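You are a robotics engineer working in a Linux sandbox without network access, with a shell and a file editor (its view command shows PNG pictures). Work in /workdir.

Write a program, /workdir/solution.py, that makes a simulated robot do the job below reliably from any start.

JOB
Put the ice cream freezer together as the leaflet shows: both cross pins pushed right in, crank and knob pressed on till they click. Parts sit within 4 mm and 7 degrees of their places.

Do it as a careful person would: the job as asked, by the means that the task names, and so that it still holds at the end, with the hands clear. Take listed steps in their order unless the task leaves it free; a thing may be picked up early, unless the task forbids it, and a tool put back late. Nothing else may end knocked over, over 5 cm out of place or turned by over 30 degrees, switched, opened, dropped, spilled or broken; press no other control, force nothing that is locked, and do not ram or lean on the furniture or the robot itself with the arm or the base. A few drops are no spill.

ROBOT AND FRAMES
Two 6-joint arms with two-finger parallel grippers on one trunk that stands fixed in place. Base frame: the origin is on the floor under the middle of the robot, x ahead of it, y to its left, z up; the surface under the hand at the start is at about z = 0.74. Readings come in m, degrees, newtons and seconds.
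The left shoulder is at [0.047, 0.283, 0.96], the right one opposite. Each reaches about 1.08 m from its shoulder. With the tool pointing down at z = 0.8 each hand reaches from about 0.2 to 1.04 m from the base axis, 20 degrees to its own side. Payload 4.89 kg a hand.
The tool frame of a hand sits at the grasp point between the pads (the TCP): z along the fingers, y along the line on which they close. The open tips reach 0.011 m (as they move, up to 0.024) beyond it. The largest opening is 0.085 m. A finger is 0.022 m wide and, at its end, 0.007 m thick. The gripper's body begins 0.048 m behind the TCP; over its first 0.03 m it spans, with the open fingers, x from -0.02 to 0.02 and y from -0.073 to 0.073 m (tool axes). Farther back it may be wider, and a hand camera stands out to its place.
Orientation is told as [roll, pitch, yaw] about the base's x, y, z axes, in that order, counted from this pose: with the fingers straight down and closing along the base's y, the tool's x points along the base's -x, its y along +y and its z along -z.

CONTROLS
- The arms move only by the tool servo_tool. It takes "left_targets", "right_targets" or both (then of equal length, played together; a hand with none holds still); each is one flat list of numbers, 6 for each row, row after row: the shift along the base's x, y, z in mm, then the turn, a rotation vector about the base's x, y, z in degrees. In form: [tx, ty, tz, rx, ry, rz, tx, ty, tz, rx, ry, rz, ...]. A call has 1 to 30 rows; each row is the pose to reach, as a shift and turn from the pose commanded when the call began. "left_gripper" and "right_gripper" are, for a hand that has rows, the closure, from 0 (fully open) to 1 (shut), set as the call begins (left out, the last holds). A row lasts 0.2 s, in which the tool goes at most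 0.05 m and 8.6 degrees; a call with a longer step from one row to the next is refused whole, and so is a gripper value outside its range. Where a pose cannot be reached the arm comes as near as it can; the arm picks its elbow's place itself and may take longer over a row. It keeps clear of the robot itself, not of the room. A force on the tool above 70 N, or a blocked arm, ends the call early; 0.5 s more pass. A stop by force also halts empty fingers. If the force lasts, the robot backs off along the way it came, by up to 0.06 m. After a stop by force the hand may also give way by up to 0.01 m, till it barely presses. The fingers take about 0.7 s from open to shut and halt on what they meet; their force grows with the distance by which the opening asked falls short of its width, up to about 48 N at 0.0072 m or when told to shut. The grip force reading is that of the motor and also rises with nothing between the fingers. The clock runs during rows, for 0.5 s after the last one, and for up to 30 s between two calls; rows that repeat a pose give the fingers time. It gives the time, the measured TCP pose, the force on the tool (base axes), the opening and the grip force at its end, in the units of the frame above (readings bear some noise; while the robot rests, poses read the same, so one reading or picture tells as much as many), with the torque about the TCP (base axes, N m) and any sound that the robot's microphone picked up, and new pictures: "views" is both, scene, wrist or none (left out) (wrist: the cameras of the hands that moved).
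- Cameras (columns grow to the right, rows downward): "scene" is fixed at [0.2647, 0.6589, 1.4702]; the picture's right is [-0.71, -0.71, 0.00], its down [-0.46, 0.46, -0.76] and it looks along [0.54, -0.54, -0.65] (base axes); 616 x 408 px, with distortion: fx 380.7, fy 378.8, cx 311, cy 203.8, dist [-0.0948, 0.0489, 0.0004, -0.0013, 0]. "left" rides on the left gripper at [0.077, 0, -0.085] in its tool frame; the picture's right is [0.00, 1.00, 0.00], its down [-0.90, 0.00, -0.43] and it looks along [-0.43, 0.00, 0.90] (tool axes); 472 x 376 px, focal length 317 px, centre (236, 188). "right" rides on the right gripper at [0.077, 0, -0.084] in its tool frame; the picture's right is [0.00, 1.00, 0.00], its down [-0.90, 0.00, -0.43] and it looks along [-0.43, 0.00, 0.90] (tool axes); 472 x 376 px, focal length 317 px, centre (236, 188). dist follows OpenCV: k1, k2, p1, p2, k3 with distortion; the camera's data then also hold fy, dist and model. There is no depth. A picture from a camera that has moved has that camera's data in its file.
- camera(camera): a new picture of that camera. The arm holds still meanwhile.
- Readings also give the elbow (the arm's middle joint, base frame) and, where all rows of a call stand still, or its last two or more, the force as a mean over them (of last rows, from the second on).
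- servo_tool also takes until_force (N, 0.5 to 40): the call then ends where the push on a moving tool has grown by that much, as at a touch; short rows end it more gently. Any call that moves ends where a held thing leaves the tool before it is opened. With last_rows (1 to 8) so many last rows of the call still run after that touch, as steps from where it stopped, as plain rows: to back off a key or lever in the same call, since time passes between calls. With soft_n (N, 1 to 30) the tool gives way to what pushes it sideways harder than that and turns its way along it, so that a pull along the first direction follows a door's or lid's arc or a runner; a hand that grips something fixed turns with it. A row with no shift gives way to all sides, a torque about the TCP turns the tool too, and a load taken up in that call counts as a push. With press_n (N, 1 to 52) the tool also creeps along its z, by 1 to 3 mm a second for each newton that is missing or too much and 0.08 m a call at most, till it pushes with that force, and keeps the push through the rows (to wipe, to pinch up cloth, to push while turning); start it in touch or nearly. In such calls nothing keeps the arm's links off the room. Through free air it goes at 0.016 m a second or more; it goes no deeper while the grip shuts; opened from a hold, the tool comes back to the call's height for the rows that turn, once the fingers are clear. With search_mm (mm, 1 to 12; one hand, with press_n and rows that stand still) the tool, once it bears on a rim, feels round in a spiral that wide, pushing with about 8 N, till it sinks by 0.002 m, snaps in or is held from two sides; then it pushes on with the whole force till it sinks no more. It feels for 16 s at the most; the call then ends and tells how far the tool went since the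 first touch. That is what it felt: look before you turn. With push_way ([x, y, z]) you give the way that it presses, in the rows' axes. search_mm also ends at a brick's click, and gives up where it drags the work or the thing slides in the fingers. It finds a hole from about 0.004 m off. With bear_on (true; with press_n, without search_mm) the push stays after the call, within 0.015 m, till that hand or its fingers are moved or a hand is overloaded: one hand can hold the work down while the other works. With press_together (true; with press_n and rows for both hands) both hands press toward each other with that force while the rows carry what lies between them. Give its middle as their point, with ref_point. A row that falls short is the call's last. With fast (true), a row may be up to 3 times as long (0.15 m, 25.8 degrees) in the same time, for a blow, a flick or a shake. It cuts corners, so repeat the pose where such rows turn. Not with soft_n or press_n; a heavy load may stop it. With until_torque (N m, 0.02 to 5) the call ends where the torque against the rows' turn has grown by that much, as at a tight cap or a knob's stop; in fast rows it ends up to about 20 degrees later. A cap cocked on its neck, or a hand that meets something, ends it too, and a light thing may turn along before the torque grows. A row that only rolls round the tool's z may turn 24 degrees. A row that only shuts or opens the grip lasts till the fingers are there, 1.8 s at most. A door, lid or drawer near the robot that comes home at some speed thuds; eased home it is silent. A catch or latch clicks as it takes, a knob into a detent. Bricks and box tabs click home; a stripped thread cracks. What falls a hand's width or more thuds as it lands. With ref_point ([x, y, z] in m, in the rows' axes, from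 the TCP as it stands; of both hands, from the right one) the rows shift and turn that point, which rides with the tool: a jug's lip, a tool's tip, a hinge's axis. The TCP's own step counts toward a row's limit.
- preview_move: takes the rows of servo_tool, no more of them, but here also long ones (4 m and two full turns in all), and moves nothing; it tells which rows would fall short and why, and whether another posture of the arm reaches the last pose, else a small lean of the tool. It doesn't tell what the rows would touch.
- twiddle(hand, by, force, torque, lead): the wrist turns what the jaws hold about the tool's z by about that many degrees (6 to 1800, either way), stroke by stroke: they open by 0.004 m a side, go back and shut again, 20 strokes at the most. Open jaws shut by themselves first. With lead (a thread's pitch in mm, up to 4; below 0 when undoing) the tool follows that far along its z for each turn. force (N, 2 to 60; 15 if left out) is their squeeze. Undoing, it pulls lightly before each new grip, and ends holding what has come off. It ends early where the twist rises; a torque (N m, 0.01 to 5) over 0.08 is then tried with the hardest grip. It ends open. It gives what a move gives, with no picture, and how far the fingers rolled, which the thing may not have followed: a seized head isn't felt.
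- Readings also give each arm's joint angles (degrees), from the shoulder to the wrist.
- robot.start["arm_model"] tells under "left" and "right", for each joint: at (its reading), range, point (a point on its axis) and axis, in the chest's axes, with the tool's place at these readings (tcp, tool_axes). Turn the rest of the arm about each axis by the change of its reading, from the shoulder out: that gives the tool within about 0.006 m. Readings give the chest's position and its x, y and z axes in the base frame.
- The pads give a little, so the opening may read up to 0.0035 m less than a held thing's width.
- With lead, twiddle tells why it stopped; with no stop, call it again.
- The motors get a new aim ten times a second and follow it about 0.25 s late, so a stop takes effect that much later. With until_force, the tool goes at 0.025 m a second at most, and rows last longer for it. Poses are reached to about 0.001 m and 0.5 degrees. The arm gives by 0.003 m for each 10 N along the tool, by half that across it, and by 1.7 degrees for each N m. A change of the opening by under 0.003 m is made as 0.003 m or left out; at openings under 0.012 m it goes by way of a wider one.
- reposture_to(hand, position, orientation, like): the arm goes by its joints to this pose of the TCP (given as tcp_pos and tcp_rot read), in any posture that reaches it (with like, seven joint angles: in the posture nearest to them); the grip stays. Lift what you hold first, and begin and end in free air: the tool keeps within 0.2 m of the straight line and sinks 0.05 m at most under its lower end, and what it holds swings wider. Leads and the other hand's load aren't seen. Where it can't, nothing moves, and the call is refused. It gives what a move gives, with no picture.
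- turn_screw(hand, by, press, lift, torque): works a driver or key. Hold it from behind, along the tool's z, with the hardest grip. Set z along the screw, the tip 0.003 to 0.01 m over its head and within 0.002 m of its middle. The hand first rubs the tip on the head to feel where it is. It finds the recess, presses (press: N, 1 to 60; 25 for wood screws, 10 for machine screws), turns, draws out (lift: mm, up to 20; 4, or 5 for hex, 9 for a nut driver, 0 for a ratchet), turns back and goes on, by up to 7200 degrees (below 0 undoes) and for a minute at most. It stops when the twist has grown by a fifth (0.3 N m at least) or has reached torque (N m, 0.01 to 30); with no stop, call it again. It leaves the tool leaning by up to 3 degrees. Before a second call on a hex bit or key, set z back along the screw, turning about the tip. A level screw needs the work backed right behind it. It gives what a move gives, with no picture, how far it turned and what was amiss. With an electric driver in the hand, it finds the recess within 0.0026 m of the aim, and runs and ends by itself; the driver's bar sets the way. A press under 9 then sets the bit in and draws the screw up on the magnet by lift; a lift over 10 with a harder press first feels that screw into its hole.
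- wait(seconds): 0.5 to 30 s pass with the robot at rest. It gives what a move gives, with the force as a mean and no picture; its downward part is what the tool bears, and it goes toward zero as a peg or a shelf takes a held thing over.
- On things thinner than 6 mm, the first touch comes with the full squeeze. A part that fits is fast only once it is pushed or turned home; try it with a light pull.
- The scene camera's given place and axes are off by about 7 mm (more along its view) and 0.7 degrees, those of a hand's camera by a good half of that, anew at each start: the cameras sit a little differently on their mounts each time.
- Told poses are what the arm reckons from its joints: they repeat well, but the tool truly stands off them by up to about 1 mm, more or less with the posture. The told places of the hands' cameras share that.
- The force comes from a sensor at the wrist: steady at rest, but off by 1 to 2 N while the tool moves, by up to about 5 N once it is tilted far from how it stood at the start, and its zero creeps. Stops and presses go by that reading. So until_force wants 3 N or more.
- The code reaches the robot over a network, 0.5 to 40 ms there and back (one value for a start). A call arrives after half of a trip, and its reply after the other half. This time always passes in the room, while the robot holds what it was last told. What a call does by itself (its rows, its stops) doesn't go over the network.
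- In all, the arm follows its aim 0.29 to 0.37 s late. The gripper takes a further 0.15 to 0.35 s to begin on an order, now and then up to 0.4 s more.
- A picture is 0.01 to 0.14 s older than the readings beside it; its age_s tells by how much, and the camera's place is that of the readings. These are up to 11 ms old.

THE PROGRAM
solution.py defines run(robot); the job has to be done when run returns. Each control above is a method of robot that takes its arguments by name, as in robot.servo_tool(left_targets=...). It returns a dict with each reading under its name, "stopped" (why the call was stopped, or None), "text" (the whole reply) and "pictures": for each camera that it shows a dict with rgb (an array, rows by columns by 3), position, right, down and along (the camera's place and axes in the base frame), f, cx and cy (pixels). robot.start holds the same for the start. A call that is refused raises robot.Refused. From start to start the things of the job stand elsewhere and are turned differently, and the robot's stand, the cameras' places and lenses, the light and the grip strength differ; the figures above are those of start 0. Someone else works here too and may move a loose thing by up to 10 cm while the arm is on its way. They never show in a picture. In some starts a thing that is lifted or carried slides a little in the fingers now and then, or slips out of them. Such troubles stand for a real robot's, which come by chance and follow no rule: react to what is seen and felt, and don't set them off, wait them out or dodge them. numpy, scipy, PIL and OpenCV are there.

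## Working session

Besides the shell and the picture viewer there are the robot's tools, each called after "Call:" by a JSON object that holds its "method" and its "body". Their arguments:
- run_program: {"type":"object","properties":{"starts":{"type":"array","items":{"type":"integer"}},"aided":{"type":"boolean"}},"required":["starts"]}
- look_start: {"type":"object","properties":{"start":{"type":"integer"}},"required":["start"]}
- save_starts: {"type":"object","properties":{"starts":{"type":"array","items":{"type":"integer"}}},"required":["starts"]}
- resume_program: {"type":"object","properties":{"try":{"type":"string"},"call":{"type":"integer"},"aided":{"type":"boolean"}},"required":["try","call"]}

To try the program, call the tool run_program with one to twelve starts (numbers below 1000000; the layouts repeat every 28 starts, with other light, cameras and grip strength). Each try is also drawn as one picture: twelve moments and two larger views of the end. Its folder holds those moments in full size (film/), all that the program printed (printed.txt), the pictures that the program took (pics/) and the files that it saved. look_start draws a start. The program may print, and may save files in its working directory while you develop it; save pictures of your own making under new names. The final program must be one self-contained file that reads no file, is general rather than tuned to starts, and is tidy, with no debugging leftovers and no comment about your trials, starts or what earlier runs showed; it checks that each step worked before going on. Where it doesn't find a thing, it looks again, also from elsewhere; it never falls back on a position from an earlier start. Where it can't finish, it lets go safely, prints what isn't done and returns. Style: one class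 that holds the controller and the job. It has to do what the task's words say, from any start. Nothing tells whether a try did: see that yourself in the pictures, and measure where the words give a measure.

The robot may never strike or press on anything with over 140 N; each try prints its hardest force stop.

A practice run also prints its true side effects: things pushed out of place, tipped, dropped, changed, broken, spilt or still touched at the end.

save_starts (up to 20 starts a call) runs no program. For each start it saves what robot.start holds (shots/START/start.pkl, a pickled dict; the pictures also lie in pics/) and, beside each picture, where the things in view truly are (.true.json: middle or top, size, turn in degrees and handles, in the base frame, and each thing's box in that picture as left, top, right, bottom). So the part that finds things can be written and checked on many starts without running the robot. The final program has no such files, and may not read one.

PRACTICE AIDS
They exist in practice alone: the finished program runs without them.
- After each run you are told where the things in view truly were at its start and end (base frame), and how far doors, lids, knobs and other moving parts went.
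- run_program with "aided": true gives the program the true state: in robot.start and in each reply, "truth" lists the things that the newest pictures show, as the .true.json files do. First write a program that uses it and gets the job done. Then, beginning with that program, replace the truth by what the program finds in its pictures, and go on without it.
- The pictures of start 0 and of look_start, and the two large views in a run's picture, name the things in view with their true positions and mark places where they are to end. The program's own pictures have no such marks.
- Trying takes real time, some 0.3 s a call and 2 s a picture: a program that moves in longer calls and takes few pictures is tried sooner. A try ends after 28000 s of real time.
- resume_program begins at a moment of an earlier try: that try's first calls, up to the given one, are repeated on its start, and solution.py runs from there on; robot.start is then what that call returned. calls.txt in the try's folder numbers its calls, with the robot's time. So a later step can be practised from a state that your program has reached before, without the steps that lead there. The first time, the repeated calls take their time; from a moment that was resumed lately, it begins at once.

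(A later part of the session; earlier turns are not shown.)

```bash
cd /workdir; cat src/d_plan.py
```

```text
# ---------------------------------------------------------------- arm, hand and grasps

UPPER_ARM, FOREARM = 0.425, 0.392
ROOMY = 0.025


def posture(hand, tools):
    """The arm's posture for one or many tool poses, elbow up."""
    side, across, ahead = SIDE[hand], tools[..., :3, 0], tools[..., :3, 2]
    base = np.array([0.06, 0.42 * side, 0.96])
    wrist = tools[..., :3, 3] - 0.242 * ahead - base
    heading = np.arctan2(wrist[..., 1], wrist[..., 0]) + side * np.arcsin(
        np.minimum(1, 0.134 / np.hypot(wrist[..., 0], wrist[..., 1])))
    outward = np.stack([np.cos(heading), np.sin(heading), 0 * heading], -1)
    normal = np.cross(UP, outward)
    link = unit(np.cross(ahead, normal))
    joint = wrist - 0.1 * link
    return SimpleNamespace(
        base=base, outward=outward, wrist=base + wrist, joint=base + joint,
        forearm_end=base + joint + 0.134 * side * normal,
        span=np.hypot((joint * outward).sum(-1), joint[..., 2]), swing=abs((ahead * normal).sum(-1)),
        roll=side * np.degrees(np.arctan2((np.cross(link, across) * ahead).sum(-1), -(link * across).sum(-1))))


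def strain(hand, tools):
    """A cost for awkward postures; infinite where the arm does not get there."""
    arm = posture(hand, tools)
    lean = np.degrees(np.arccos(np.clip(-tools[..., 2, 2], -1, 1)))
    cost = (lean / 30) ** 2 + 2 * ramp(arm.span, 0.78, 0.806) ** 2 + (arm.roll / 150) ** 2
    return np.where((arm.span < 0.806) & (arm.span > 0.3) & (abs(arm.roll) < 165) & (arm.swing < 0.9), cost, np.inf)


def within_reach(hand, tool):
    """The pose, drawn toward the shoulder as far as the arm needs."""
    for _ in range(40):
        arm = posture(hand, tool)
        if arm.span < 0.81:
            break
        tool = shifted(tool, -arm.outward * (arm.span - 0.809))
    return tool


@lru_cache(None)
def hand_hull(opening_mm):
    """The hand's boxes as arrays, with their corners."""
    boxes = hand_boxes(opening_mm)
    spans = np.array([b[:3] for b in boxes]) / 1000
    frames = np.array([inverse(b[3] @ pose(span.mean(1))) for b, span in zip(boxes, spans)])
    corners = np.vstack([apply(b[3], list(product(*span))) for b, span in zip(boxes, spans)])
    return frames[:, :3, :3].reshape(-1, 3), frames[:, :3, 3].ravel(), np.ptp(spans, axis=2).ravel() / 2, corners


def hand_clearance(tool, opening, cloud):
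    """The distance from the hand to the nearest point of the cloud, ROOMY at most."""
    axes, offsets, halves, corners = hand_hull(round(opening * 1000))
    local = (cloud - tool[:3, 3]) @ tool[:3, :3]
    local = local[((local > corners.min(0) - ROOMY) & (local < corners.max(0) + ROOMY)).all(1)]
    outside = np.maximum(abs(local @ axes.T + offsets) - halves, 0).reshape(-1, 3)
    return np.sqrt(np.einsum('ij,ij->i', outside, outside).min(initial=ROOMY ** 2))


def arm_clearance(hand, tool, cloud):
    """The same for the wrist and the forearm, with the table."""
    arm = posture(hand, tool)
    along = unit(arm.forearm_end - arm.base)
    run = (arm.span ** 2 + UPPER_ARM ** 2 - FOREARM ** 2) / (2 * arm.span)
    elbow = arm.base + run * along + np.sqrt(max(0, UPPER_ARM ** 2 - run ** 2)) * unit(UP - along[2] * along)
    chain = np.array([apply(tool, [0, 0, -0.19]), arm.wrist, arm.joint, arm.forearm_end, elbow])
    radius = 0.075
    nearest = min(ROOMY, chain[:, 2].min() - radius - TABLE)
    cloud = cloud[cloud[:, 2] > chain[:, 2].min() - radius - ROOMY]
    for start, link, thickness in zip(chain, np.diff(chain, axis=0), (0.06, radius, radius, 0.06)):
        offsets = cloud - start
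        offsets -= np.clip(offsets @ link / (link @ link), 0, 1)[:, None] * link
        nearest = min(nearest, np.linalg.norm(offsets, axis=1).min(initial=1) - thickness)
    return nearest


def headroom(tools, opening):
    """The height of the hand's lowest corner over the table."""
    return (tools[..., 2, :3] @ hand_hull(round(opening * 1000))[3].T).min(-1) + tools[..., 2, 3] - TABLE


def grip_site(centre, axes, width, leans=range(-60, 61, 15), depths=(7,), at=np.eye(4), slack=22, cost=0.0, final=True):
    """Grasps on a spot of a part (mm): from above, closing at these azimuths, leaning about the closing line.

    slack is the extra opening on the way in; final says whether the part can be fitted with them.
    """
    return [SimpleNamespace(
        pose=at @ mm(*centre) @ turn(z=axis - 90) @ turn(y=lean) @ DOWN @ mm(z=depth - 1000 * fingertip(width / 1000)),
        width=width / 1000, opening=min(MAX_OPENING, (width + slack) / 1000), pivot=apply(at @ mm(*centre), np.zeros(3)),
        cost=cost + 0.3 * rank, final=final, fits=None)
        for axis, lean, (rank, depth) in product(axes, leans, enumerate(depths))]


@lru_cache(None)
def grasps_of(kind):
    round_about, ends, sides = range(0, 360, 15), (0, 180), (90, 270)
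    every_lean, steep = range(-180, 180, 10), range(-50, 51, 10)
    if kind == 'tub':
        return [grasp for stave in range(16) if stave % 8
                for grasp in grip_site((0, 0, 0), ends, 10, range(-30, 31, 10), (14,), slack=30,
                                       at=turn(z=22.5 * stave) @ mm(81.2, 0, 120) @ turn(y=4.8))]
    if kind == 'can':
        return (grip_site((0, 0, 100), round_about, 78, range(-40, 41, 10), (10,))
                + grip_site((0, 0, 85), round_about, 78, [a for a in range(-120, 121, 15) if abs(a) > 40], (10,), final=False)
                + grip_site((0, 0, -25), round_about, 78, range(-60, 61, 15), (10,), turn(x=180), final=False))
    if kind == 'dasher':
        return grip_site((0, 0, 160), round_about, 9.8, (*steep, -60, 60, -90, 90), (9,), slack=30)
    if kind == 'paddle':
        return [grasp for at in (mm(z=100), turn(x=180)) for grasp in
                grip_site((0, 0, -7), ends, 14, (-60, -50, -40, -30, 30, 40, 50, 60), (6, 2, -2, -6), at, slack=16)]
    if kind == 'lid':
        return grip_site((0, 0, 25), round_about, 29.6, steep, (7, 3))
    if kind == 'frame':
        return (grip_site((0, 0, 15), (90, 270), 47.8, steep, (8, 4))
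                + grip_site((0, 0, 15), (60, 75, 105, 120, 240, 255, 285, 300), 47.8, steep, (8, 4), cost=0.4)
                + [grasp for x in (-50, 50) for grasp in
                   grip_site((x, 0, 9), sides, 21.4, steep, (5,), cost=1, final=False)])
    if kind == 'pin':
        return [grasp for rank, z in enumerate((-13, -16)) for grasp in
                grip_site((0, 0, z), range(0, 360, 45), 16.6, every_lean, (5.5, 2), slack=18, cost=0.3 * rank)]
    if kind == 'crank':
        return (grip_site((0, 0, 13), sides, 25.4, steep, (8, 4))
                + grip_site((0, 0, 13), (60, 75, 105, 120, 240, 255, 285, 300), 25.4, steep, (8, 4), cost=0.5)
                + [grasp for rank, z in enumerate((21.5, 23.5)) for grasp in
                   grip_site((0, 0, z), ends, 25.4, [a for a in every_lean if 30 <= abs(a) <= 110], (7.5, 4.5),
                             slack=16, cost=0.3 * rank, final=False)]
                + [grasp for side in (90, -90) for grasp in
                   grip_site((33, 0, 0), sides, 8.4, steep, (5,), mm(z=4.4) @ turn(x=side), cost=1, final=False)])
    if kind == 'knob':
        return grip_site((0, 0, 33.7), round_about, 28, (*steep, -60, 60, -90, 90), (7, 4), slack=20)
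    raise KeyError(kind)


def suits(grasp, shape):
    """Whether the hand gets to this grasp and closes on it without touching the part elsewhere."""
    if grasp.fits is None:
        grasp.fits = (hand_clearance(grasp.pose, grasp.width + 0.004, shape.cloud) > 0
                      and all(hand_clearance(grasp.pose @ mm(z=-back), grasp.opening, shape.cloud) > 0.002
                              for back in (0, 15, 30)))
    return grasp.fits


def line(start, end, step=0.03, angle=7.0):
    change = difference(end, start)
    count = int(max(gap(end, start) / [1000 * step, angle])) + 1
    return [stepped(start, change * k / count) for k in range(1, count + 1)]


def sweep(hand, start, end, pivot, step):
    """Poses that take the pivot (tool frame) straight across, turning the way round that the wrist allows."""
    spin = Rotation.from_matrix(end[:3, :3] @ start[:3, :3].T)
    _, _, z, w = spin.as_quat()
    short = (2 * np.degrees(np.arctan2(z, w)) + 180) % 360 - 180
    lean = Rotation.from_matrix(turn(z=-short)[:3, :3] @ spin.as_matrix()).as_rotvec(degrees=True)
    a, b = apply(start, pivot), apply(end, pivot)
    for yaw in (short, short - np.copysign(360, short)):
        count = int(max(np.linalg.norm(b - a) / step, np.hypot(yaw, np.linalg.norm(lean)) / 7)) + 1
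        poses = []
        for t in np.arange(1, count + 1) / count:
            rotation = (turn(z=yaw * t) @ turn(*lean * t) @ start)[:3, :3]
            poses.append(within_reach(hand, pose(a + (b - a) * t - rotation @ pivot, rotation)))
        arm = posture(hand, np.array([start] + poses))
        if abs(np.diff(arm.roll)).max() < 45 and abs(arm.roll[1:]).max() < 173 and arm.swing.max() < 0.94:
            return poses
    return None
```

```bash
cd /workdir; cat src/e_job.py
```

```text
# ---------------------------------------------------------------- the job

ORDER = ('can', 'dasher', 'paddle 1', 'paddle 2', 'lid', 'frame', 'pin 1', 'pin 2', 'crank', 'knob')
SURVEY = ((0.60, 0.45, 1.08, 0, 10), (0.58, 0.27, 1.04, -20, 15), (0.60, 0.08, 1.08, 0, 10),
          (0.76, 0.02, 1.05, 70, 0), (0.78, 0.45, 1.05, -75, 0))
SECOND_SURVEY = ((0.70, 0.35, 1.10, 30, 10), (0.75, 0.10, 1.08, -40, 5), (0.55, 0.0, 1.12, 20, 15),
                 (0.80, 0.30, 1.04, 110, 0), (0.65, 0.60, 1.10, -40, 5))
FOUND = 0.55
BACK, LIFT = 60, 0.03

# How far (mm, degrees) a fit may stray: on the table, in a seat, under closing fingers, sliding in them.
LOOSE = np.array([10, 10, 0.2, 0.2, 0.2, 10])
SEATED = np.array([1, 1, 0.2, 0.1, 0.1, 2])
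GRIPPED = np.array([1.5, 0.2, 0.2, 0.3, 0.3, 3])
SLID = np.array([1, 0.3, 4, 1, 1, 2])

# For each part, in mm out of its seat: where it hovers, is aimed, is steered to and is far enough in to let go.
FITTINGS = {'can': (150, 60, -2, 4), 'dasher': (145, 122, -2, 4), 'paddle': (135, 87, 48, 68), 'lid': (108, 86, -2, 4),
            'frame': (72, 50, -2, 4), 'pin': (50, 42, -2, 3), 'crank': (48, 25, -1, 8), 'knob': (52, 30, -1, 8)}


def grid(x, y, step):
    return np.array(list(product(np.arange(*x, step), np.arange(*y, step))))


class FreezerAssembly:
    """The controller and the job. A step that goes wrong raises RuntimeError and is tried afresh."""

    def __init__(self, robot):
        self.robot = robot
        self.reading = robot.start
        self.lens = {hand: inverse(told_pose(robot.start, hand)) @ camera_pose(robot.start['pictures'][hand])
                     for hand in SIDE}
        self.mounting = {hand: np.eye(4) for hand in SIDE}
        self.hand = 'right'
        self.aim = self.tool
        self.load = None
        self.in_hand = None
        self.grasp = None
        self.things = {}
        self.table = None
        self.chance = np.random.default_rng(0)
        self.doubt = 0.0
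        self.clicked = False

    # ---- moving

    @property
    def tool(self):
        return told_pose(self.reading, self.hand)

    @property
    def opening(self):
        return float(np.clip(self.reading[self.hand + '_width'], 0, MAX_OPENING))

    @property
    def force(self):
        return np.array(self.reading.get(self.hand + '_mean force', self.reading[self.hand + '_wrist_force']))

    def play(self, poses, opening=None, **options):
        """Runs the poses as rows. Returns whether a touch that was asked for ended them."""
        while poses:
            rows = [difference(T, self.aim) for T in poses[:30]]
            count = next((k for k, row in enumerate(rows) if np.linalg.norm(row[3:]) > 160), len(rows))
            call = {self.hand + '_targets': np.ravel(rows[:count]).tolist(), **options}
            if opening is not None:
                call[self.hand + '_gripper'] = float(np.clip(1 - opening / MAX_OPENING, 0, 1))
            self.reading = self.robot.servo_tool(**call)
            stop = self.reading['stopped'] or ''
            if any('out of reach' in key for key in self.reading):
                stop += ' the arm fell short'
            error = difference(self.tool, poses[count - 1])
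            astray = stop or (gap(self.tool, poses[count - 1]) > (1.5, 1)).any()
            self.aim = stepped(poses[count - 1], error if astray else 0.2 * error)
            self.clicked |= 'snap' in self.reading.get('heard', '')
            if self.load:
                self.load.pose = self.tool @ self.in_hand
            if 'as was asked' in stop:
                return True
            if 'left the tool' in stop and self.load:
                raise RuntimeError(f'the {self.load.name} slipped out')
            if stop and 'left the tool' not in stop:
                raise RuntimeError(stop)
            poses, opening = line(self.aim, poses[-1]) if stop else poses[count:], None
        return False

    def go(self, *targets, step=0.02, **options):
        stops = [self.aim, *targets]
        return self.play([T for a, b in zip(stops, stops[1:]) for T in line(a, b, step)] + stops[-1:], **options)

    def set_fingers(self, opening):
        self.play([self.aim] * 4, opening)

    def others(self, *these):
        return [thing for thing in self.things.values() if thing not in these and not thing.lost]

    @staticmethod
    def cloud(things):
        return np.vstack([np.zeros((0, 3))] + [apply(thing.pose, thing.shape.cloud) for thing in things])

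    def route(self, target, opening):
        """The lowest clear way up, across and down to the target."""
        start, hand = self.aim, self.hand
        cloud = self.cloud(self.others(self.load))
        pivot = apply(self.in_hand, self.load.shape.middle) if self.load else np.zeros(3)
        step = 0.045 if not self.load else 0.015 if self.load.name == 'tub' else 0.03
        if self.load:
            tree, load = cKDTree(cloud), apply(self.in_hand, thinned(self.load.shape.cloud, 1500))

        def room(T):
            nearest = min(hand_clearance(T, opening, cloud), arm_clearance(hand, T, cloud), headroom(T, opening))
            if self.load:
                points = apply(T, load)
                nearest = min(nearest, points[:, 2].min() - TABLE, tree.query(points, distance_upper_bound=ROOMY)[0].min())
            return nearest

        def margin(T):
            if np.linalg.norm((T - start)[:3, 3]) < 0.025 and ends[0][1] < 0.001:
                return -1
            return min(0.015, *(max(0.0005, least) + 0.2 * np.linalg.norm((T - end)[:2, 3]) for end, least in ends))

        ends = [(T, 0.7 * room(T) - 0.001) for T in (start, target)]
        heights = [apply(T, pivot)[2] for T in (start, target)]
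        far = np.linalg.norm((target - start)[:2, 3]) > 0.06
        lowest = max(*heights, TABLE + 0.24 if far and not self.load else 0)
        for rise, detour in product((0, 0.02, 0.04, 0.07, 0.1, 0.14, 0.2), (False, True)):
            stops = [within_reach(hand, shifted(T, UP * (lowest + rise - z))) for T, z in zip((start, target), heights)]
            if detour:
                middle = (stops[0] + stops[1])[:3, 3] / 2
                stops.insert(1, within_reach(hand, tool_pose(middle)))
            stops = [start, *stops, target]
            legs = [sweep(hand, a, b, pivot, step) for a, b in zip(stops, stops[1:]) if gap(a, b).max() > 0.1]
            if any(leg is None for leg in legs) or (detour and self.load and rise < 0.1):
                continue
            path = [start] + [T for leg in legs for T in leg + leg[-1:]]
            fine = [T for a, b in zip(path, path[1:]) for T in line(a, b, 0.02)]
            if all(room(T) >= margin(T) for T in fine):
                return [T for a, b in zip(path, path[1:]) for T in line(a, b, 0.048, 8.2)]
        raise RuntimeError('no clear way there')

    def travel(self, target, opening=None):
        self.play(self.route(target, max(self.opening, opening or 0)) + [target], opening)

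    def park(self):
        self.travel(tool_pose((0.42, 0.6 * SIDE[self.hand], 1.12)), MAX_OPENING)

    def use(self, hand):
        if hand != self.hand:
            self.park()
            self.hand = hand
            self.aim = self.tool

    # ---- looking

    def look(self):
        picture = self.robot.camera(camera=self.hand)['pictures'][self.hand]
        view = make_view(picture, self.hand, camera_pose(picture) @ inverse(self.lens[self.hand]), self.opening)
        mount(view, self.mounting[self.hand])
        return view

    def survey(self, stations):
        views = []
        for hand in sorted(SIDE, key=lambda name: name != self.hand):
            self.use(hand)
            for x, y, z, yaw, tilt in stations:
                self.travel(tool_pose((x, y * SIDE[hand], z), yaw * SIDE[hand], tilt), MAX_OPENING)
                views.append(self.look())
        return views

    def map_table(self, views):
        """Finds the table top: points on it, each with its distance from the edge."""
        cells = grid((0.3, 1.4), (-1, 1), 0.005)
        votes = 0
        for view in views:
            spots = pixel(view, project(view, np.c_[cells, np.full(len(cells), TABLE)]))
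            votes = votes + view.free[spots] * (view.colours[-1][spots] - 0.45)
        mask = (votes > 0).reshape(-1, len(np.unique(cells[:, 1]))).astype(np.uint8)
        mask = cv2.morphologyEx(mask, cv2.MORPH_OPEN, np.ones((7, 7), np.uint8))
        outlines = cv2.findContours(mask, cv2.RETR_EXTERNAL, cv2.CHAIN_APPROX_SIMPLE)[0]
        if not outlines:
            raise RuntimeError('the table is not in sight')
        hull = cv2.convexHull(np.vstack([o for o in outlines if len(outlines) == 1 or cv2.contourArea(o) > 400]))
        mask = cv2.fillConvexPoly(np.zeros_like(mask), hull, 1)
        inset = cv2.distanceTransform(mask, cv2.DIST_L2, 5).ravel() * 0.005
        self.table = SimpleNamespace(spots=cells[inset > 0], inset=inset[inset > 0])

    def add(self, name, T):
        kind = name.split()[0]
        self.things[name] = SimpleNamespace(name=name, kind=kind, shape=shape_of(kind), pose=T, fitted=False, lost=False,
                                            floor=TABLE + 0.014 * (kind == 'paddle'))

    def recalibrate(self, views, reaches):
        parts = [thing for thing in self.things.values() if thing.kind not in ('leaflet', 'paddle')]
        for hand in SIDE:
            own = [view for view in views if view.hand == hand]
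            self.mounting[hand] = calibrate(own, parts, self.mounting[hand], reaches)
            for view in own:
                mount(view, self.mounting[hand])
        for thing in parts:
            thing.pose = fit(thing.shape, thing.pose, views, self.others(thing))

    def discover(self, names, views, least):
        for name in names:
            if name in self.things:
                continue
            shape = shape_of(name.split()[0])
            rests = shape.rests if name in ('crank', 'knob') else shape.rests[:1]
            spots = self.table.spots
            if shape.radius > 0.12:
                spots = spots[(np.round(spots / 0.005) % 2 == 0).all(1)]
            score, T = search(shape, rests, spots, views, self.others())
            if score > least:
                self.add(name, T)
            if score > least and name == 'holder':
                self.add('paddle 1', T @ mm(0, -28, 14))
                self.add('paddle 2', T @ mm(0, 28, 14))

    def take_stock(self):
        """Calibrates the cameras and finds the table and all that is on it."""
        large, small = ('tub', 'leaflet', 'can', 'lid', 'frame', 'holder', 'dasher'), ('crank', 'pin 1', 'pin 2', 'knob')
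        self.use('left')
        views = self.survey(SURVEY)
        for hand in SIDE:
            self.mounting[hand] = rough_mounting([view for view in views if view.hand == hand])
        self.recalibrate(views, (6, 4))
        self.map_table(views)
        self.discover(large, views, 0.45)
        self.recalibrate(views, (6, 4, 2.5))
        self.discover(small, views, FOUND)
        if any(name not in self.things for name in large + small):
            views += self.survey(SECOND_SURVEY)
            self.discover(large + small, views, 0.4)
        self.recalibrate(views, (4, 2.5))
        missing = [name for name in large + small if name not in self.things]
        if missing:
            raise RuntimeError('not found: ' + ', '.join(missing))
        for k, y in ((1, -28), (2, 28)):
            self.things[f'paddle {k}'].pose = self.things['holder'].pose @ mm(0, y, 14)
        self.find_label(views)

    def find_label(self, views):
        """Turns the tub's model so that its -y side is the labelled one. Returns whether that is sure."""
        tub = self.things['tub']
        patch = np.array([[r * cos(a), r * sin(a), z] for a in range(-106, -73, 4)
                          for z in range(52, 82, 4) for r in [78.5 + z * 0.0843]]) / 1000
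        votes = 0.0
        for view, (side, sign) in product(views, ((np.eye(4), 1), (turn(z=180), -1))):
            points = apply(tub.pose @ side, patch)
            facing = unit(view.camera[:3, 3] - points.mean(0)) @ -(tub.pose @ side)[:3, 1]
            seen = unobstructed(view, points, self.others(tub)) & (facing > 0.3)
            votes += sign * facing * (seen * (0.6 - view.colours[OAK][pixel(view, project(view, points))])).mean()
        if votes < 0:
            tub.pose = tub.pose @ turn(z=180)
        self.note('label', votes)
        return abs(votes) > 0.1
```

```bash
cd /workdir; cat src/f_job.py; cat dev/wrap.py; cat build.py; cat dev/ed.py
```

```text
    def note(self, *args):
        pass

    def viewpoints(self, point, distance, count):
        """Poses of the working hand from which its camera sees the point, from different sides."""
        cloud, options = self.cloud(self.others()), []
        for yaw, tilt, away in product(range(-150, 151, 25), (-15, 0, 15, 30), (distance, 0.8 * distance)):
            tool = tool_pose((0, 0, 0), yaw, tilt)
            eye = np.array([0.077, 0, -0.085])
            tool = shifted(tool, point - apply(tool, eye + away * np.array([-sin(29), 0, cos(29)])))
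            cost = strain(self.hand, tool) + 2 * (away < distance)
            if np.isfinite(cost):
                options.append((cost, yaw, tool, apply(tool, eye)))
        chosen, yaws = [], []
        for blocked, (_, yaw, tool, eye) in product((False, True), sorted(options, key=lambda o: o[0])):
            if len(chosen) == count or any(abs(yaw - other) < 60 for other in yaws):
                continue
            screens = [thing for thing in self.others() if thing.kind in ('tub', 'can', 'leaflet')]
            if blocked or not any(hidden(thing.shape, *apply(inverse(thing.pose), [eye, point])[:, None])[0]
                                  for thing in screens):
                if min(hand_clearance(tool, MAX_OPENING, cloud), arm_clearance(self.hand, tool, cloud)) > 0.02:
                    chosen.append(tool)
                    yaws.append(yaw)
        return chosen

    def look_at(self, point, distance, count):
        if not self.viewpoints(point, distance, 1):
            self.use('left' if self.hand == 'right' else 'right')
        views = []
        for tool in self.viewpoints(point, distance, count):
            self.travel(tool, MAX_OPENING)
            views.append(self.look())
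        return views

    def relocate(self, thing, T):
        """Notes a thing's new pose; what sits in it goes along."""
        motion = T @ inverse(thing.pose)
        for other in self.others(thing):
            in_holder = other.kind == 'paddle' and self.upright(other) and not other.fitted and other is not self.load
            if thing.kind == 'tub' and other.fitted or thing.kind == 'holder' and in_holder:
                other.pose = motion @ other.pose
        thing.pose, thing.lost = T, False

    @staticmethod
    def upright(thing):
        return thing.pose[2, 2] > 0.95

    def track(self, thing, views, spread=LOOSE, reaches=(9, 5, 2.5)):
        """Refines a thing's pose. Returns whether the pictures show it about there."""
        others = self.others(thing)
        prior = levelled(thing.shape, thing.pose, thing.floor)
        T = fit(thing.shape, thing.pose, views, others, spread, reaches=reaches, prior=prior)
        score, amount = agreement(thing.shape, T, views, others)
        self.note('track', thing.name, score, amount, difference(T, thing.pose))
        if amount < 0.1 or score < 0.42:
            return False
        self.relocate(thing, T)
        return True

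    def follow(self, thing, views, radius=0.14):
        """Like track, for a thing that may have been pushed some way."""
        return (self.track(thing, views) or self.track(thing, views, reaches=(20, 14, 9, 5, 2.5))
                or self.seek(thing, views, radius))

    def seek(self, thing, views, radius):
        """Searches the pictures for a thing near where it last was, lying any way."""
        spots = self.table.spots
        spots = spots[np.linalg.norm(spots - apply(thing.pose, thing.shape.anchor)[:2], axis=1) < radius]
        riders = [other for other in self.others(thing) if thing.kind == 'tub' and other.fitted]
        score, T = search(thing.shape, thing.shape.rests, spots, views, self.others(thing, *riders))
        self.note('seek', thing.name, score, T)
        if score < FOUND:
            return False
        if thing.shape.period == 180 and T[:3, 0] @ thing.pose[:3, 0] < 0:
            T = T @ turn(z=180)
        self.relocate(thing, T)
        thing.floor = TABLE
        return True

    def locate(self, thing):
        """Finds a thing that is not where it was, first nearby, then anywhere on the table."""
        thing.lost, thing.fitted = True, False
        views = self.look_at(np.r_[apply(thing.pose, thing.shape.middle)[:2], TABLE + 0.02], 0.38, 2)
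        self.review(views, thing)
        if self.seek(thing, views, 0.25):
            return
        for stations in (SURVEY, SECOND_SURVEY):
            views = self.survey(stations)
            self.review(views, thing)
            if self.seek(thing, views, 2):
                return
        raise LookupError(f'the {thing.name} is nowhere in sight')

    def review(self, views, *excepted):
        """Follows loose things that the pictures show to have been moved."""
        for thing in self.others(self.load, self.things['leaflet'], *excepted):
            if thing.fitted or thing.kind == 'paddle' and self.upright(thing):
                continue
            score, amount = agreement(thing.shape, thing.pose, views, self.others(thing))
            if amount > 0.5 and score < 0.4:
                self.follow(thing, views)

    # ---- planning

    def seat(self, thing):
        """The pose in which a part belongs, and the direction in which it comes out."""
        tub, can, dasher, frame, crank = (self.things[name].pose for name in ('tub', 'can', 'dasher', 'frame', 'crank'))
        side = -1 if thing.name.endswith('1') else 1
        shaft = apply(dasher, [0, 0, 0.18])

        def on_axis(point, height):
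            return pose((*point[:2], tub[2, 3] + height / 1000), tub[:3, :3])

        if thing.kind == 'pin':
            return tub @ mm(88.2 * side, -20.5, 166.3) @ turn(x=-90), -tub[:3, 1]
        return {'can': tub @ mm(z=14), 'dasher': on_axis(can[:3, 3], 18), 'paddle': dasher @ mm(23.2 * side, 0, 5),
                'lid': on_axis((shaft + can[:3, 3]) / 2, 122), 'frame': on_axis((shaft + tub[:3, 3]) / 2, 158),
                'crank': on_axis((shaft + frame[:3, 3]) / 2, 182.5), 'knob': crank @ mm(66, 0, 9)}[thing.kind], UP

    @staticmethod
    def twins(thing):
        """The turns that leave a part looking the same."""
        turns = [turn(z=angle) for angle in range(0, 360, thing.shape.period or 15)]
        return turns + [T @ mm(z=100) @ turn(x=180) for T in turns if thing.kind == 'paddle']

    def stands(self, thing, keep_clear=()):
        """Ways to set a thing down on free spots of the table, each with a cost."""
        shape = thing.shape
        spots, inset = self.table.spots[::3], self.table.inset[::3]
        reach = min(shape.radius, 0.108) if thing.kind == 'tub' else shape.radius
        cloud = self.cloud(self.others(thing) + list(keep_clear))
        room = cKDTree(cloud[:, :2]).query(spots)[0] - reach
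        tall = cKDTree(cloud[cloud[:, 2] > TABLE + 0.06, :2]).query(spots)[0] - reach
        costs = (4 * np.linalg.norm(spots - thing.pose[:2, 3], axis=1) + 8 * abs(spots[:, 0] - 0.73) + 2 * abs(spots[:, 1])
                 + 1.5 * ramp(room, 0.05, 0.01) + 2 * ramp(tall, 0.12, 0.02) + ramp(inset - reach, 0.06, 0.01))
        costs[(room < 0.012) | (inset < min(reach, 0.085) + 0.015)] = np.inf
        stands = []
        for _ in range(8):
            best = costs.argmin()
            if np.isinf(costs[best]):
                break
            for rest, yaw in product(self.rests_for(thing), range(0, 360, 30)):
                T = turn(z=yaw) @ rest
                stands.append((shifted(T, np.r_[spots[best] - apply(T, shape.middle)[:2], TABLE]), costs[best]))
            costs[np.linalg.norm(spots - spots[best], axis=1) < 0.09] = np.inf
        return stands

    def rests_for(self, thing):
        """The ways in which a thing may be set down: as it lies now, or the right way up."""
        now = max(thing.shape.rests, key=lambda rest: rest[2, :3] @ thing.pose[2, :3])
        rests = [now, thing.shape.rests[1 if thing.kind == 'knob' else 0]]
        if thing.kind == 'can' and now[2, 2] < -0.5:
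            rests.append(thing.shape.rests[1])
        if thing.kind == 'paddle':
            return thing.shape.rests[:1]
        return rests[1:] if rests[0] is rests[1] else rests

    def crowding(self, thing, T, hand, grasp, way, cloud):
        """A cost for how near the hand comes to other things when it takes or leaves the part there."""
        tool = T @ grasp.pose
        if way is None:
            poses = [(tool @ mm(z=-back), grasp.opening) for back in np.linspace(0, BACK, 4)]
            poses.append((shifted(tool, UP * LIFT), grasp.width))
        else:
            free, _, short, _ = np.maximum(0, FITTINGS[thing.kind])
            poses = [(shifted(tool, way * short / 1000) @ mm(z=-back), self.release_opening(grasp))
                     for back in np.linspace(0, BACK, 5)]
            poses += [(shifted(tool, way * out / 1000), grasp.width) for out in np.linspace(short, free, 5)]
        need, least = 0.003 if way is None else 0.001, ROOMY
        for place, opening in poses:
            least = min(least, hand_clearance(place, opening, cloud))
            if least < need:
                return np.inf
        if min(arm_clearance(hand, poses[k][0], cloud) for k in (0, 3)) < 0.005:
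            return np.inf
        return 3 * ramp(least, 0.012, need) ** 2

    @staticmethod
    def release_opening(grasp):
        return min(MAX_OPENING, grasp.width + (0.004 if grasp.width == 0.014 else 0.008))

    def plan(self, thing, goals, way=None, stands=(), limit=np.inf):
        """The cheapest way to one of the goals, setting the part down on stands between if need be.

        Goals and stands are (pose, cost). Returns the first move: hand, grasp, target and whether that is a goal.
        """
        grasps, hands = grasps_of(thing.kind), list(SIDE)
        states = [thing.pose] + [T for T, _ in (*goals, *stands)]
        ends, stops = slice(1, 1 + len(goals)), slice(1 + len(goals), None)
        ways = [None] + [way] * len(goals) + [None] * len(stands)
        tools = np.array(states)[:, None] @ np.array([grasp.pose for grasp in grasps])
        widths = np.array([grasp.width for grasp in grasps])
        costs = np.full((len(states), len(hands), len(grasps)), np.inf)
        for s, width in product(range(len(states)), np.unique(widths)):
            usable = np.flatnonzero((widths == width) & (tools[s, :, 2, 2] < -0.3))
            usable = usable[headroom(tools[s, usable], width) > 0.001]
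            here, out = tools[s, usable], tools[s, usable]
            out[:, :3, 3] += UP * LIFT if ways[s] is None else way * FITTINGS[thing.kind][0] / 1000
            for h, hand in enumerate(hands):
                costs[s, h, usable] = np.max([strain(hand, T) for T in (here, out, here @ mm(z=-BACK))], 0)
        costs[0] += [grasp.cost for grasp in grasps] + self.chance.uniform(0, self.doubt, costs[0].shape)
        costs[0, hands.index(self.hand)] -= 0.3
        costs[stops] += [grasp.cost / 2 for grasp in grasps]
        costs[ends] += np.reshape([cost for _, cost in goals], (-1, 1, 1))
        costs[ends, :, [way is not None and not grasp.final for grasp in grasps]] = np.inf
        costs = costs.reshape(len(states), -1)
        prints = tools[..., :3, :].reshape(len(states), len(grasps), 12) @ np.sqrt(np.arange(2, 14)) + widths
        prints = np.hstack([prints + 10 * h for h in range(len(hands))]) + [[20 * (w is None)] for w in ways]
        tolls = np.array([4 + cost for _, cost in stands])
        unchecked, cloud = np.isfinite(costs), self.cloud(self.others(thing, self.things['dasher'] if thing.kind == 'paddle' else None))
        while True:
            levels = [(costs[ends].min(0), costs[ends].argmin(0) + 1, None)]
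            for _ in range(3 if len(stands) else 0):
                onward = costs[stops] + levels[-1][0]
                via = costs[stops] + (onward.min(1) + tolls)[:, None]
                levels.append((via.min(0), via.argmin(0) + stops.start, onward.argmin(1)))
            totals = costs[0] + np.array([level[0] for level in levels])
            depth, choice = np.unravel_index(totals.argmin(), totals.shape)
            if not totals[depth, choice] < limit:
                return None
            steps, state = [], 0
            for _, targets, onward in levels[depth::-1]:
                steps += [(state, choice), (targets[choice], choice)]
                state = targets[choice]
                choice = None if onward is None else onward[state - stops.start]
            if not any(unchecked[step] for step in steps):
                h, g = divmod(steps[0][1], len(grasps))
                self.note('plan', thing.name, depth, totals.min(), hands[h], tools[0, g], tools[steps[1][0], g])
                return SimpleNamespace(hand=hands[h], grasp=grasps[g], target=states[steps[1][0]], last=depth == 0)
            for state, choice in steps:
                h, g = divmod(choice, len(grasps))
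                if not suits(grasps[g], thing.shape):
                    costs[:, g::len(grasps)] = np.inf
                elif unchecked[state, choice]:
                    same = abs(prints - prints[state, choice]) < 1e-7
                    costs[same] += self.crowding(thing, states[state], hands[h], grasps[g], ways[state], cloud)
                    unchecked[same] = False

    def next_move(self, thing, goals, way=None):
        move = self.plan(thing, goals, way, limit=6) or self.plan(thing, goals, way, self.stands(thing))
        if move is None:
            raise RuntimeError(f'there is no way to take the {thing.name}')
        return move

    def work_site(self):
        """Where the tub should stand, label toward the robot, and what is in the way there."""
        tub = self.things['tub']
        places = np.vstack([grid((0.70, 0.87), (-0.16, 0.161), 0.01), tub.pose[:2, 3]])
        costs = ((places[:, 0] - 0.74) / 0.06) ** 2 + (places[:, 1] / 0.07) ** 2
        costs[self.table.inset[cKDTree(self.table.spots).query(places)[1]] < 0.1] = np.inf
        gaps = {}
        for thing in self.others(tub):
            tree = cKDTree(self.cloud([thing])[:, :2])
            gaps[thing.name] = room = np.min([tree.query(places + [0, y])[0] - r
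                                              for y, r in ((0, 0.09), (0.088, 0.026), (-0.088, 0.026))], 0)
            fixed = thing.kind in ('leaflet', 'holder', 'paddle')
            costs += np.where(room < 0.025, 1000 if fixed else 3, 2 * ramp(room, 0.07, 0.025))
        stays = tub.pose[1, 0] < -cos(12) and costs[-1] < costs.min() + 1 and min(g[-1] for g in gaps.values()) >= 0.025
        best = -1 if stays else costs[:-1].argmin()
        site = tub.pose if stays else pose((*places[best], TABLE)) @ turn(z=-90)
        return site, [self.things[name] for name, room in gaps.items() if room[best] < 0.025]

    # ---- handling

    def pick(self, thing, move):
        """Takes a thing and lifts it, unless it turns out to have been moved. Returns whether it is held."""
        self.use(move.hand)
        grasp, planned = move.grasp, thing.pose
< truncated lines 269-318 >
...closing, UP))
        return pose(apply(tool @ self.in_hand, self.grasp.pivot), np.stack([level, closing, np.cross(level, closing)], 1))

    def measure_load(self, view):
        """Sees whether the held part has slid in the fingers."""
        load, tool = self.load, view.tool
        if self.opening < self.grasp.width - 0.0045:
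            raise RuntimeError(f'the {load.name} slipped out')
        shape, others, frame = load.shape, self.others(load), self.grip_frame(tool)
        prior = T = tool @ self.in_hand
        overhang = abs(apply(inverse(frame) @ prior, shape.middle)[0])
        spread = SLID + [0, 0, 0, 0, min(8, 600 * overhang), 0]
        score = steady = agreement(shape, prior, [view], others)[0]
        guesses = [prior]
        if score < 0.7:
            slides = np.insert(grid((-0.009, 0.0091), (-0.036, 0.009), 0.0015), 1, 0, 1) @ frame[:3, :3].T
            turned = [frame @ turn(y=angle) @ inverse(frame) @ prior for angle in np.linspace(-4, 4, 21) * spread[4]]
            trials = [(R[:3, :3], apply(R, shape.anchor) + slides) for R in turned]
            guesses += best_voted(shape, trials, [view], [view.free], 3, 0.003)
        for guess in guesses:
            guess = fit(shape, guess, [view], others, spread, frame, (9, 5, 2.5))
            better = agreement(shape, guess, [view], others)[0]
            if better > max(score + 0.08, 0.45):
                T, score = guess, better
        self.note('load', load.name, steady, score, difference(inverse(frame) @ T @ mm(*1000 * self.grasp.pivot), inverse(frame) @ prior @ mm(*1000 * self.grasp.pivot)) if T is not prior else '')
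        self.in_hand, load.pose = inverse(tool) @ T, T

    def let_go(self, opening):
        self.set_fingers(opening)
        self.load = None
        self.go(self.aim @ mm(z=-BACK), step=0.015)

    def set_down(self, T):
        thing = self.load
        self.travel(shifted(T, UP * LIFT) @ inverse(self.in_hand))
        self.measure_load(self.look())
        target = T @ inverse(self.in_hand)
        self.go(shifted(target, UP * 0.012), shifted(target, -UP * 0.004), until_force=8 if thing.kind == 'tub' else 4)
        self.note('set', difference(thing.pose, T), self.force)
        self.let_go(self.grasp.opening)
        thing.pose, thing.floor = levelled(thing.shape, T, TABLE), TABLE
        if not self.follow(thing, [self.look()]):
            self.locate(thing)

    def sight_seat(self, thing, view):
        """Measures the held part and what it goes onto in one picture."""
        self.measure_load(view)
        if not self.follow(self.things['tub'], [view]):
            self.things['tub'].lost = True
            raise RuntimeError('the tub is not where it was')
        for name in {'dasher': ['can'], 'paddle': ['dasher'], 'lid': ['dasher'], 'frame': ['dasher'],
                     'crank': ['frame'], 'knob': ['crank']}.get(thing.kind, []):
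            self.track(self.things[name], [view], SEATED, (4, 2.5))

    def insert(self, twin):
        """Brings the held part into its seat and lets go."""
        thing = self.load
        free, aim, goal, enough = FITTINGS[thing.kind]
        gently = {'until_force': 3 if thing.kind == 'pin' else 4}

        def tool_at(out, aside=0):
            seat, way = self.seat(thing)
            return shifted(seat @ twin @ inverse(self.in_hand), (way * out + aside) / 1000)

        self.travel(tool_at(free))
        self.sight_seat(thing, self.look())
        self.go(tool_at(free), tool_at(aim), **gently)
        self.clicked = False
        for offset in ((0, 0), (0, 0), (1.3, 0), (-1.3, 0), (0, 1.3), (0, -1.3), (2.6, 0), (-2.6, 0)):
            view = self.look()
            self.sight_seat(thing, view)
            way = self.seat(thing)[1]
            across = unit(np.cross(way, view.camera[:3, 2]))
            aside = np.array(offset) @ [np.cross(across, way), across]
            self.go(tool_at(aim, aside), tool_at(goal, aside), **gently)
            out = (self.tool - tool_at(0))[:3, 3] @ way * 1000
            if out > enough:
                self.measure_load(self.look())
                out = (self.tool - tool_at(0))[:3, 3] @ way * 1000
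            self.note('insert', thing.name, out, self.force)
            if out < enough:
                thing.pose, thing.fitted = self.seat(thing)[0] @ twin, True
                thing.floor = apply(thing.pose, thing.shape.corners)[:, 2].min()
                self.let_go(self.release_opening(self.grasp))
                return
            self.go(shifted(self.aim, way * (aim - out) / 1000), step=0.01)
        raise RuntimeError(f'the {thing.name} does not go in')

    def press(self, thing):
        """Presses the crank or the knob on with the shut fingertips until it clicks."""
        top = apply(thing.pose, [0, 0, 0.045 if thing.kind == 'knob' else 0.024]) + UP * fingertip(0)
        tool = min((tool_pose(top, yaw) for yaw in range(-90, 91, 30)), key=lambda T: strain(self.hand, T))
        self.travel(shifted(tool, UP * 0.02), 0)
        self.go(shifted(tool, -UP * 0.004), until_force=4)
        for force in (12, 22, 32, 42, 52):
            if not self.clicked:
                self.play([self.aim] * 8, press_n=force)
                self.note('press', force, (self.tool - tool)[2, 3] * 1000)
        self.go(shifted(tool, UP * 0.05), step=0.01)

    def recover(self):
        """Brings the hand into a state from which a step can begin."""
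        thing = self.load
        if thing is None:
            return
        if self.opening < self.grasp.width - 0.0045 or 'left the tool' in (self.reading['stopped'] or ''):
            self.load, thing.lost = None, True
            self.go(within_reach(self.hand, shifted(self.tool, UP * 0.04)))
            return
        cloud, options = self.cloud(self.others(thing)), []
        for T, cost in self.stands(thing):
            drop = max(0, 0.002 - headroom(T @ inverse(self.in_hand), self.grasp.opening))
            T = shifted(T, UP * drop)
            tool = T @ inverse(self.in_hand)
            cost += 200 * drop + max(strain(self.hand, tool), strain(self.hand, shifted(tool, UP * LIFT)))
            if np.isfinite(cost):
                options.append((cost + self.crowding(thing, T, self.hand, self.grasp, None, cloud), len(options), T))
        if not options or np.isinf(min(options)[0]):
            raise LookupError(f'there is no place to put the {thing.name} down')
        self.set_down(min(options)[2])

    # ---- steps

    def persist(self, step, *arguments):
        """Repeats a step until it reports success."""
        self.doubt = 0.0
        for _ in range(14):
            try:
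                self.recover()
                for thing in self.things.values():
                    if thing.lost:
                        self.locate(thing)
                if step(*arguments):
                    return
            except (RuntimeError, self.robot.Refused) as trouble:
                print(f'Trying again: {trouble}')
                self.doubt += 0.5
        raise LookupError('too many attempts')

    def place_tub(self):
        tub = self.things['tub']
        site, blockers = self.work_site()
        self.note('site', site[:2, 3], [thing.name for thing in blockers])
        if site is tub.pose:
            return True
        for thing in blockers:
            move = self.plan(thing, self.stands(thing, [SimpleNamespace(shape=tub.shape, pose=site)]))
            if move:
                break
        else:
            thing, move = tub, self.next_move(tub, self.stands(tub) if blockers else [(site, 0)])
        if self.pick(thing, move):
            self.set_down(move.target)
        return False

    def install(self, name):
        thing = self.things[name]
        seat, way = self.seat(thing)
        move = self.next_move(thing, [(seat @ twin, 0) for twin in self.twins(thing)], way)
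        if not self.pick(thing, move):
            return False
        if not move.last:
            self.set_down(move.target)
            return False
        self.insert(inverse(seat) @ move.target)
        if thing.kind in ('crank', 'knob') and not self.clicked:
            self.track(thing, [self.look()], np.array([1, 1, 2, 0.5, 0.5, 3]))
            self.press(thing)
        self.play([self.aim] * 2, MAX_OPENING if thing.kind != 'paddle' else None)
        self.track(thing, [self.look()], SEATED)
        return True

    def run(self):
        try:
            self.take_stock()
            if not self.things['can'].fitted:
                self.persist(self.place_tub)
            for name in ORDER:
                if not self.things[name].fitted:
                    self.persist(self.install, name)
        except (LookupError, RuntimeError) as trouble:
            print('Not finished:', trouble)
        self.park()


def run(robot):
    FreezerAssembly(robot).run()


# ======== DEV WRAPPER ========
import pickle, time, traceback, os
np.set_printoptions(precision=2, suppress=True, linewidth=220)
LOG = open('log.txt', 'w')
def rpy(T): return Rotation.from_matrix(T[:3, :3] @ DOWN[:3, :3].T).as_euler('xyz', degrees=True)
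def fmt(a):
    if isinstance(a, np.ndarray) and a.shape == (4, 4):
        return f'<{a[0,3]*1000:.0f} {a[1,3]*1000:.0f} {a[2,3]*1000:.0f} lean{np.degrees(np.arccos(min(1,abs(a[2,2])))):.0f} yaw{rpy(a)[2]:.0f}>'
    if isinstance(a, np.ndarray): return '[' + ' '.join(f'{x:.1f}' if abs(a).max() > 1 or len(a) > 2 else f'{x:.2f}' for x in a) + ']'
    if isinstance(a, (float, np.floating)): return f'{a:.2f}'
    return str(a)
class Proxy:
    def __init__(s, r, n): s.r = r; s.n = n; s.start = r.start; s.Refused = r.Refused; s.job = None; s.truth = None; s.pics = 0; s.t = 0
    def __getattr__(s, name):
        def call(**k):
            s.job.flush()
            out = getattr(s.r, name)(**k); s.n += 1; h = s.job.hand
            if 'truth' in out and out.get('pictures'): s.truth = out['truth']
            if name != 'camera':
                s.t = out['t']
                rows = len(k.get(h + '_targets', ())) // 6
                opts = {a: b for a, b in k.items() if 'targets' not in a}
                known = ('t', 'stopped', 'text', 'pictures', 'truth', 'stops so far', 'chest position', 'chest axes')
                extra = {a: b for a, b in out.items() if a not in known and not a.startswith(('left_', 'right_'))}
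                extra = {a: b for a, b in extra.items() if 'joints allow' not in a and 'stopped in' not in a}
                o = ' '.join(f"{a.split('_')[-1][0]}{b:.2f}" if isinstance(b, float) else f'{a[0]}{b}' for a, b in opts.items())
                v = lambda x, f: ' '.join(format(q, f) for q in x)
                stop = (out['stopped'] or '').split('):')[-1].split(';')[0].replace(' the force on the tool changed by as much as was asked', 'TOUCH')
                LOG.write(f"   [{s.n}] {h[0]}{rows} {o} p {v(np.array(out[h+'_tcp_pos'])*1000,'.1f')} r {v(out[h+'_tcp_rot'],'.0f')} F {v(out.get(h+'_mean force', out[h+'_wrist_force']),'.0f')} w{out[h+'_width']*1000:.1f} {stop} {extra or ''}\n")
            else: s.pics += 1
            LOG.flush()
            return out
        return call
class Dev(FreezerAssembly):
    def snapshot(s): return {n: (t.pose.copy(), t.fitted, t.lost, t.floor) for n, t in s.things.items()}
    def flush(s):
        if s.records and 'after' not in s.records[-1]: s.records[-1]['after'] = s.snapshot()
    def note(s, *a): LOG.write(f'{s.robot.n} ' + ' '.join(map(fmt, a)) + '\n'); LOG.flush()
    def look(s, *a, **k):
        v = super().look(*a, **k)
        s.records.append(dict(call=s.robot.n, k=s.robot.pics, hand=v.hand, tool=v.tool, opening=v.opening, told=v.told, mounting=s.mounting[v.hand].copy(),
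                              focal=v.focal, centre=v.centre, before=s.snapshot(), load=s.load and s.load.name, truth=s.robot.truth))
        return v
    def compare(s, *names):
        for name in names:
            t = s.things[name]; c = apply(t.pose, t.shape.corners); c = (c.min(0) + c.max(0)) / 2
            cands = [q for q in s.robot.truth or [] if q['name'].split()[-1] == t.kind]
            if cands:
                q = min(cands, key=lambda q: np.linalg.norm(q['centre'] - c))
                LOG.seek(LOG.tell() - 1); LOG.write(f" | err {fmt((c - q['centre']) * 1000)} y{q['yaw']:.0f} t{q['tilt']} z{q.get('foot_top_z')[0]*1000:.0f}\n")
    def track(s, thing, *a, **k):
        ok = super().track(thing, *a, **k); s.compare(thing.name); return ok
    def measure_load(s, *a, **k):
        r = super().measure_load(*a, **k); s.compare(s.load.name); return r
    def persist(s, step, *a):
        state = {k: v for k, v in vars(s).items() if k not in ('robot', 'reading', 'records', 'things', 'load', 'grasp')}
        pickle.dump((state, s.snapshot(), s.robot.n), open(f'state_{s.robot.n}.pkl', 'wb'))
        s.note('=====', step.__name__, *a, 'call', s.robot.n, 'cpu', time.process_time())
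        if STOP and STOP in a: raise LookupError('dev stop')
        def logged(*a):
            try: return step(*a)
            except Exception as e:
                s.note('!!!!', repr(e))
                if type(e) not in (RuntimeError, LookupError): traceback.print_exc()
                raise
        return super().persist(logged, *a)
    def take_stock(s):
        if not RESUME: return super().take_stock()
        state, snap, n = pickle.load(open(RESUME, 'rb')); vars(s).update(state); s.robot.n = n
        for name, (T, fitted, lost, floor) in snap.items():
            s.add(name, T); vars(s.things[name]).update(fitted=fitted, lost=lost, floor=floor)
        s.aim = s.tool
def run(robot):
    p = Proxy(robot, 0); j = Dev(p); p.job = j; j.records = []
    try: j.run()
    finally:
        j.flush(); pickle.dump(j.records, open('records.pkl', 'wb'))
        print(f'calls {p.n} pics {p.pics} t {p.t:.0f} cpu {time.process_time():.0f}')
import glob,sys,re
src=[open(f).read().strip('\n') for f in sorted(glob.glob('/workdir/src/*.py'))]
text=''
for s in src: text+=('' if not text else '\n\n' if s.startswith('    ') else '\n\n\n')+s
text+='\n'
a=dict(x.split('=') for x in sys.argv[2:])
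if sys.argv[1]=='dev':
    text+=f"RESUME={a.get('resume') and '/workdir/'+a['resume']!r}\nSTOP={a.get('stop')!r}\n"+open('/workdir/dev/wrap.py').read()
else:
    text=text.replace('    def note(self, *args):\n        pass\n\n','')
    text=re.sub(r'^ *self\.note\(.*\)\n','',text,flags=re.M).replace(', rgb=rgb','')
compile(text,'solution.py','exec'); open('/workdir/solution.py','w').write(text); print(text.count('\n'),'lines')

def P(f): return '/workdir/src/'+{'a':'a_head','b':'b_models','c':'c_vision','d':'d_plan','e':'e_job','f':'f_job','g':'g_job'}[f]+'.py' if len(f)==1 else f
def sub(f,a,b,n=1):
    f=P(f); s=open(f).read(); assert s.count(a)==1 or n==0 and a in s,(f,s.count(a),a); open(f,'w').write(s.replace(a,b))
def between(f,a,b,new):
    f=P(f); s=open(f).read(); assert s.count(a)==1,(s.count(a),a); i=s.index(a); k=s.index(b,i); open(f,'w').write(s[:i]+new+s[k:])
```

```bash
cd /workdir; sed -n 262,322p src/f_job.py
```

```text
    # ---- handling

    def pick(self, thing, move):
        """Takes a thing and lifts it, unless it turns out to have been moved. Returns whether it is held."""
        self.use(move.hand)
        grasp, planned = move.grasp, thing.pose
        above = shifted(planned @ grasp.pose @ mm(z=-BACK), UP * 0.1)
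        self.travel(within_reach(self.hand, above), MAX_OPENING)
        views = [self.look()]
        self.review(views, thing)
        if not self.track(thing, views):
            self.refind(thing)
            return False
        if gap(thing.pose, planned).max() > 8:
            return False
        self.travel(thing.pose @ grasp.pose @ mm(z=-BACK), grasp.opening)
        views.append(self.look())
        if not self.track(thing, views[1:]):
            self.refind(thing)
            return False
        self.track(thing, views, reaches=(3, 2.5))
        target = thing.pose @ grasp.pose
        if self.go(target @ mm(z=-BACK), target, until_force=5) and gap(self.tool, target)[0] > 3:
            self.go(target @ mm(z=-BACK))
            raise RuntimeError(f'the fingers met something on the way to the {thing.name}')
        self.set_fingers(0)
        self.note('closed', self.opening, grasp.width, self.force)
        if abs(self.opening + 0.0007 - grasp.width) > 0.0025:
            self.let_go(grasp.opening)
            raise RuntimeError(f'the fingers missed the {thing.name}')
        view = self.look()
        self.load, self.grasp, thing.fitted = thing, grasp, False
        self.in_hand = inverse(view.tool) @ thing.pose
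        self.in_hand[1, 3] -= apply(self.in_hand, grasp.pivot)[1]
        T = fit(thing.shape, view.tool @ self.in_hand, [view], self.others(thing), GRIPPED, self.grip_frame(view.tool))
        self.note('gripped', agreement(thing.shape, T, [view], self.others(thing))[0], difference(T, view.tool @ self.in_hand))
        self.in_hand = inverse(view.tool) @ T
        self.go(shifted(self.aim, UP * LIFT), step=0.01)
        self.measure_load(self.look())
        return True

    def refind(self, thing):
        """Looks for a thing that is not where it was expected."""
        if thing.kind == 'paddle' and self.upright(thing):
            views = self.look_at(thing.pose[:3, 3], 0.33, 2)
            holder = self.things['holder']
            if not self.track(holder, views):
                self.seek(holder, views, 0.15)
            if self.track(thing, views):
                return
        self.locate(thing)

    def grip_frame(self, tool):
        """Axes at the held spot: level, along the closing line, and upward."""
        closing = tool[:3, 1]
        level = unit(np.cross(closing, UP))
        return pose(apply(tool @ self.in_hand, self.grasp.pivot), np.stack([level, closing, np.cross(level, closing)], 1))

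    def measure_load(self, view):
        """Sees whether the held part has slid in the fingers."""
```

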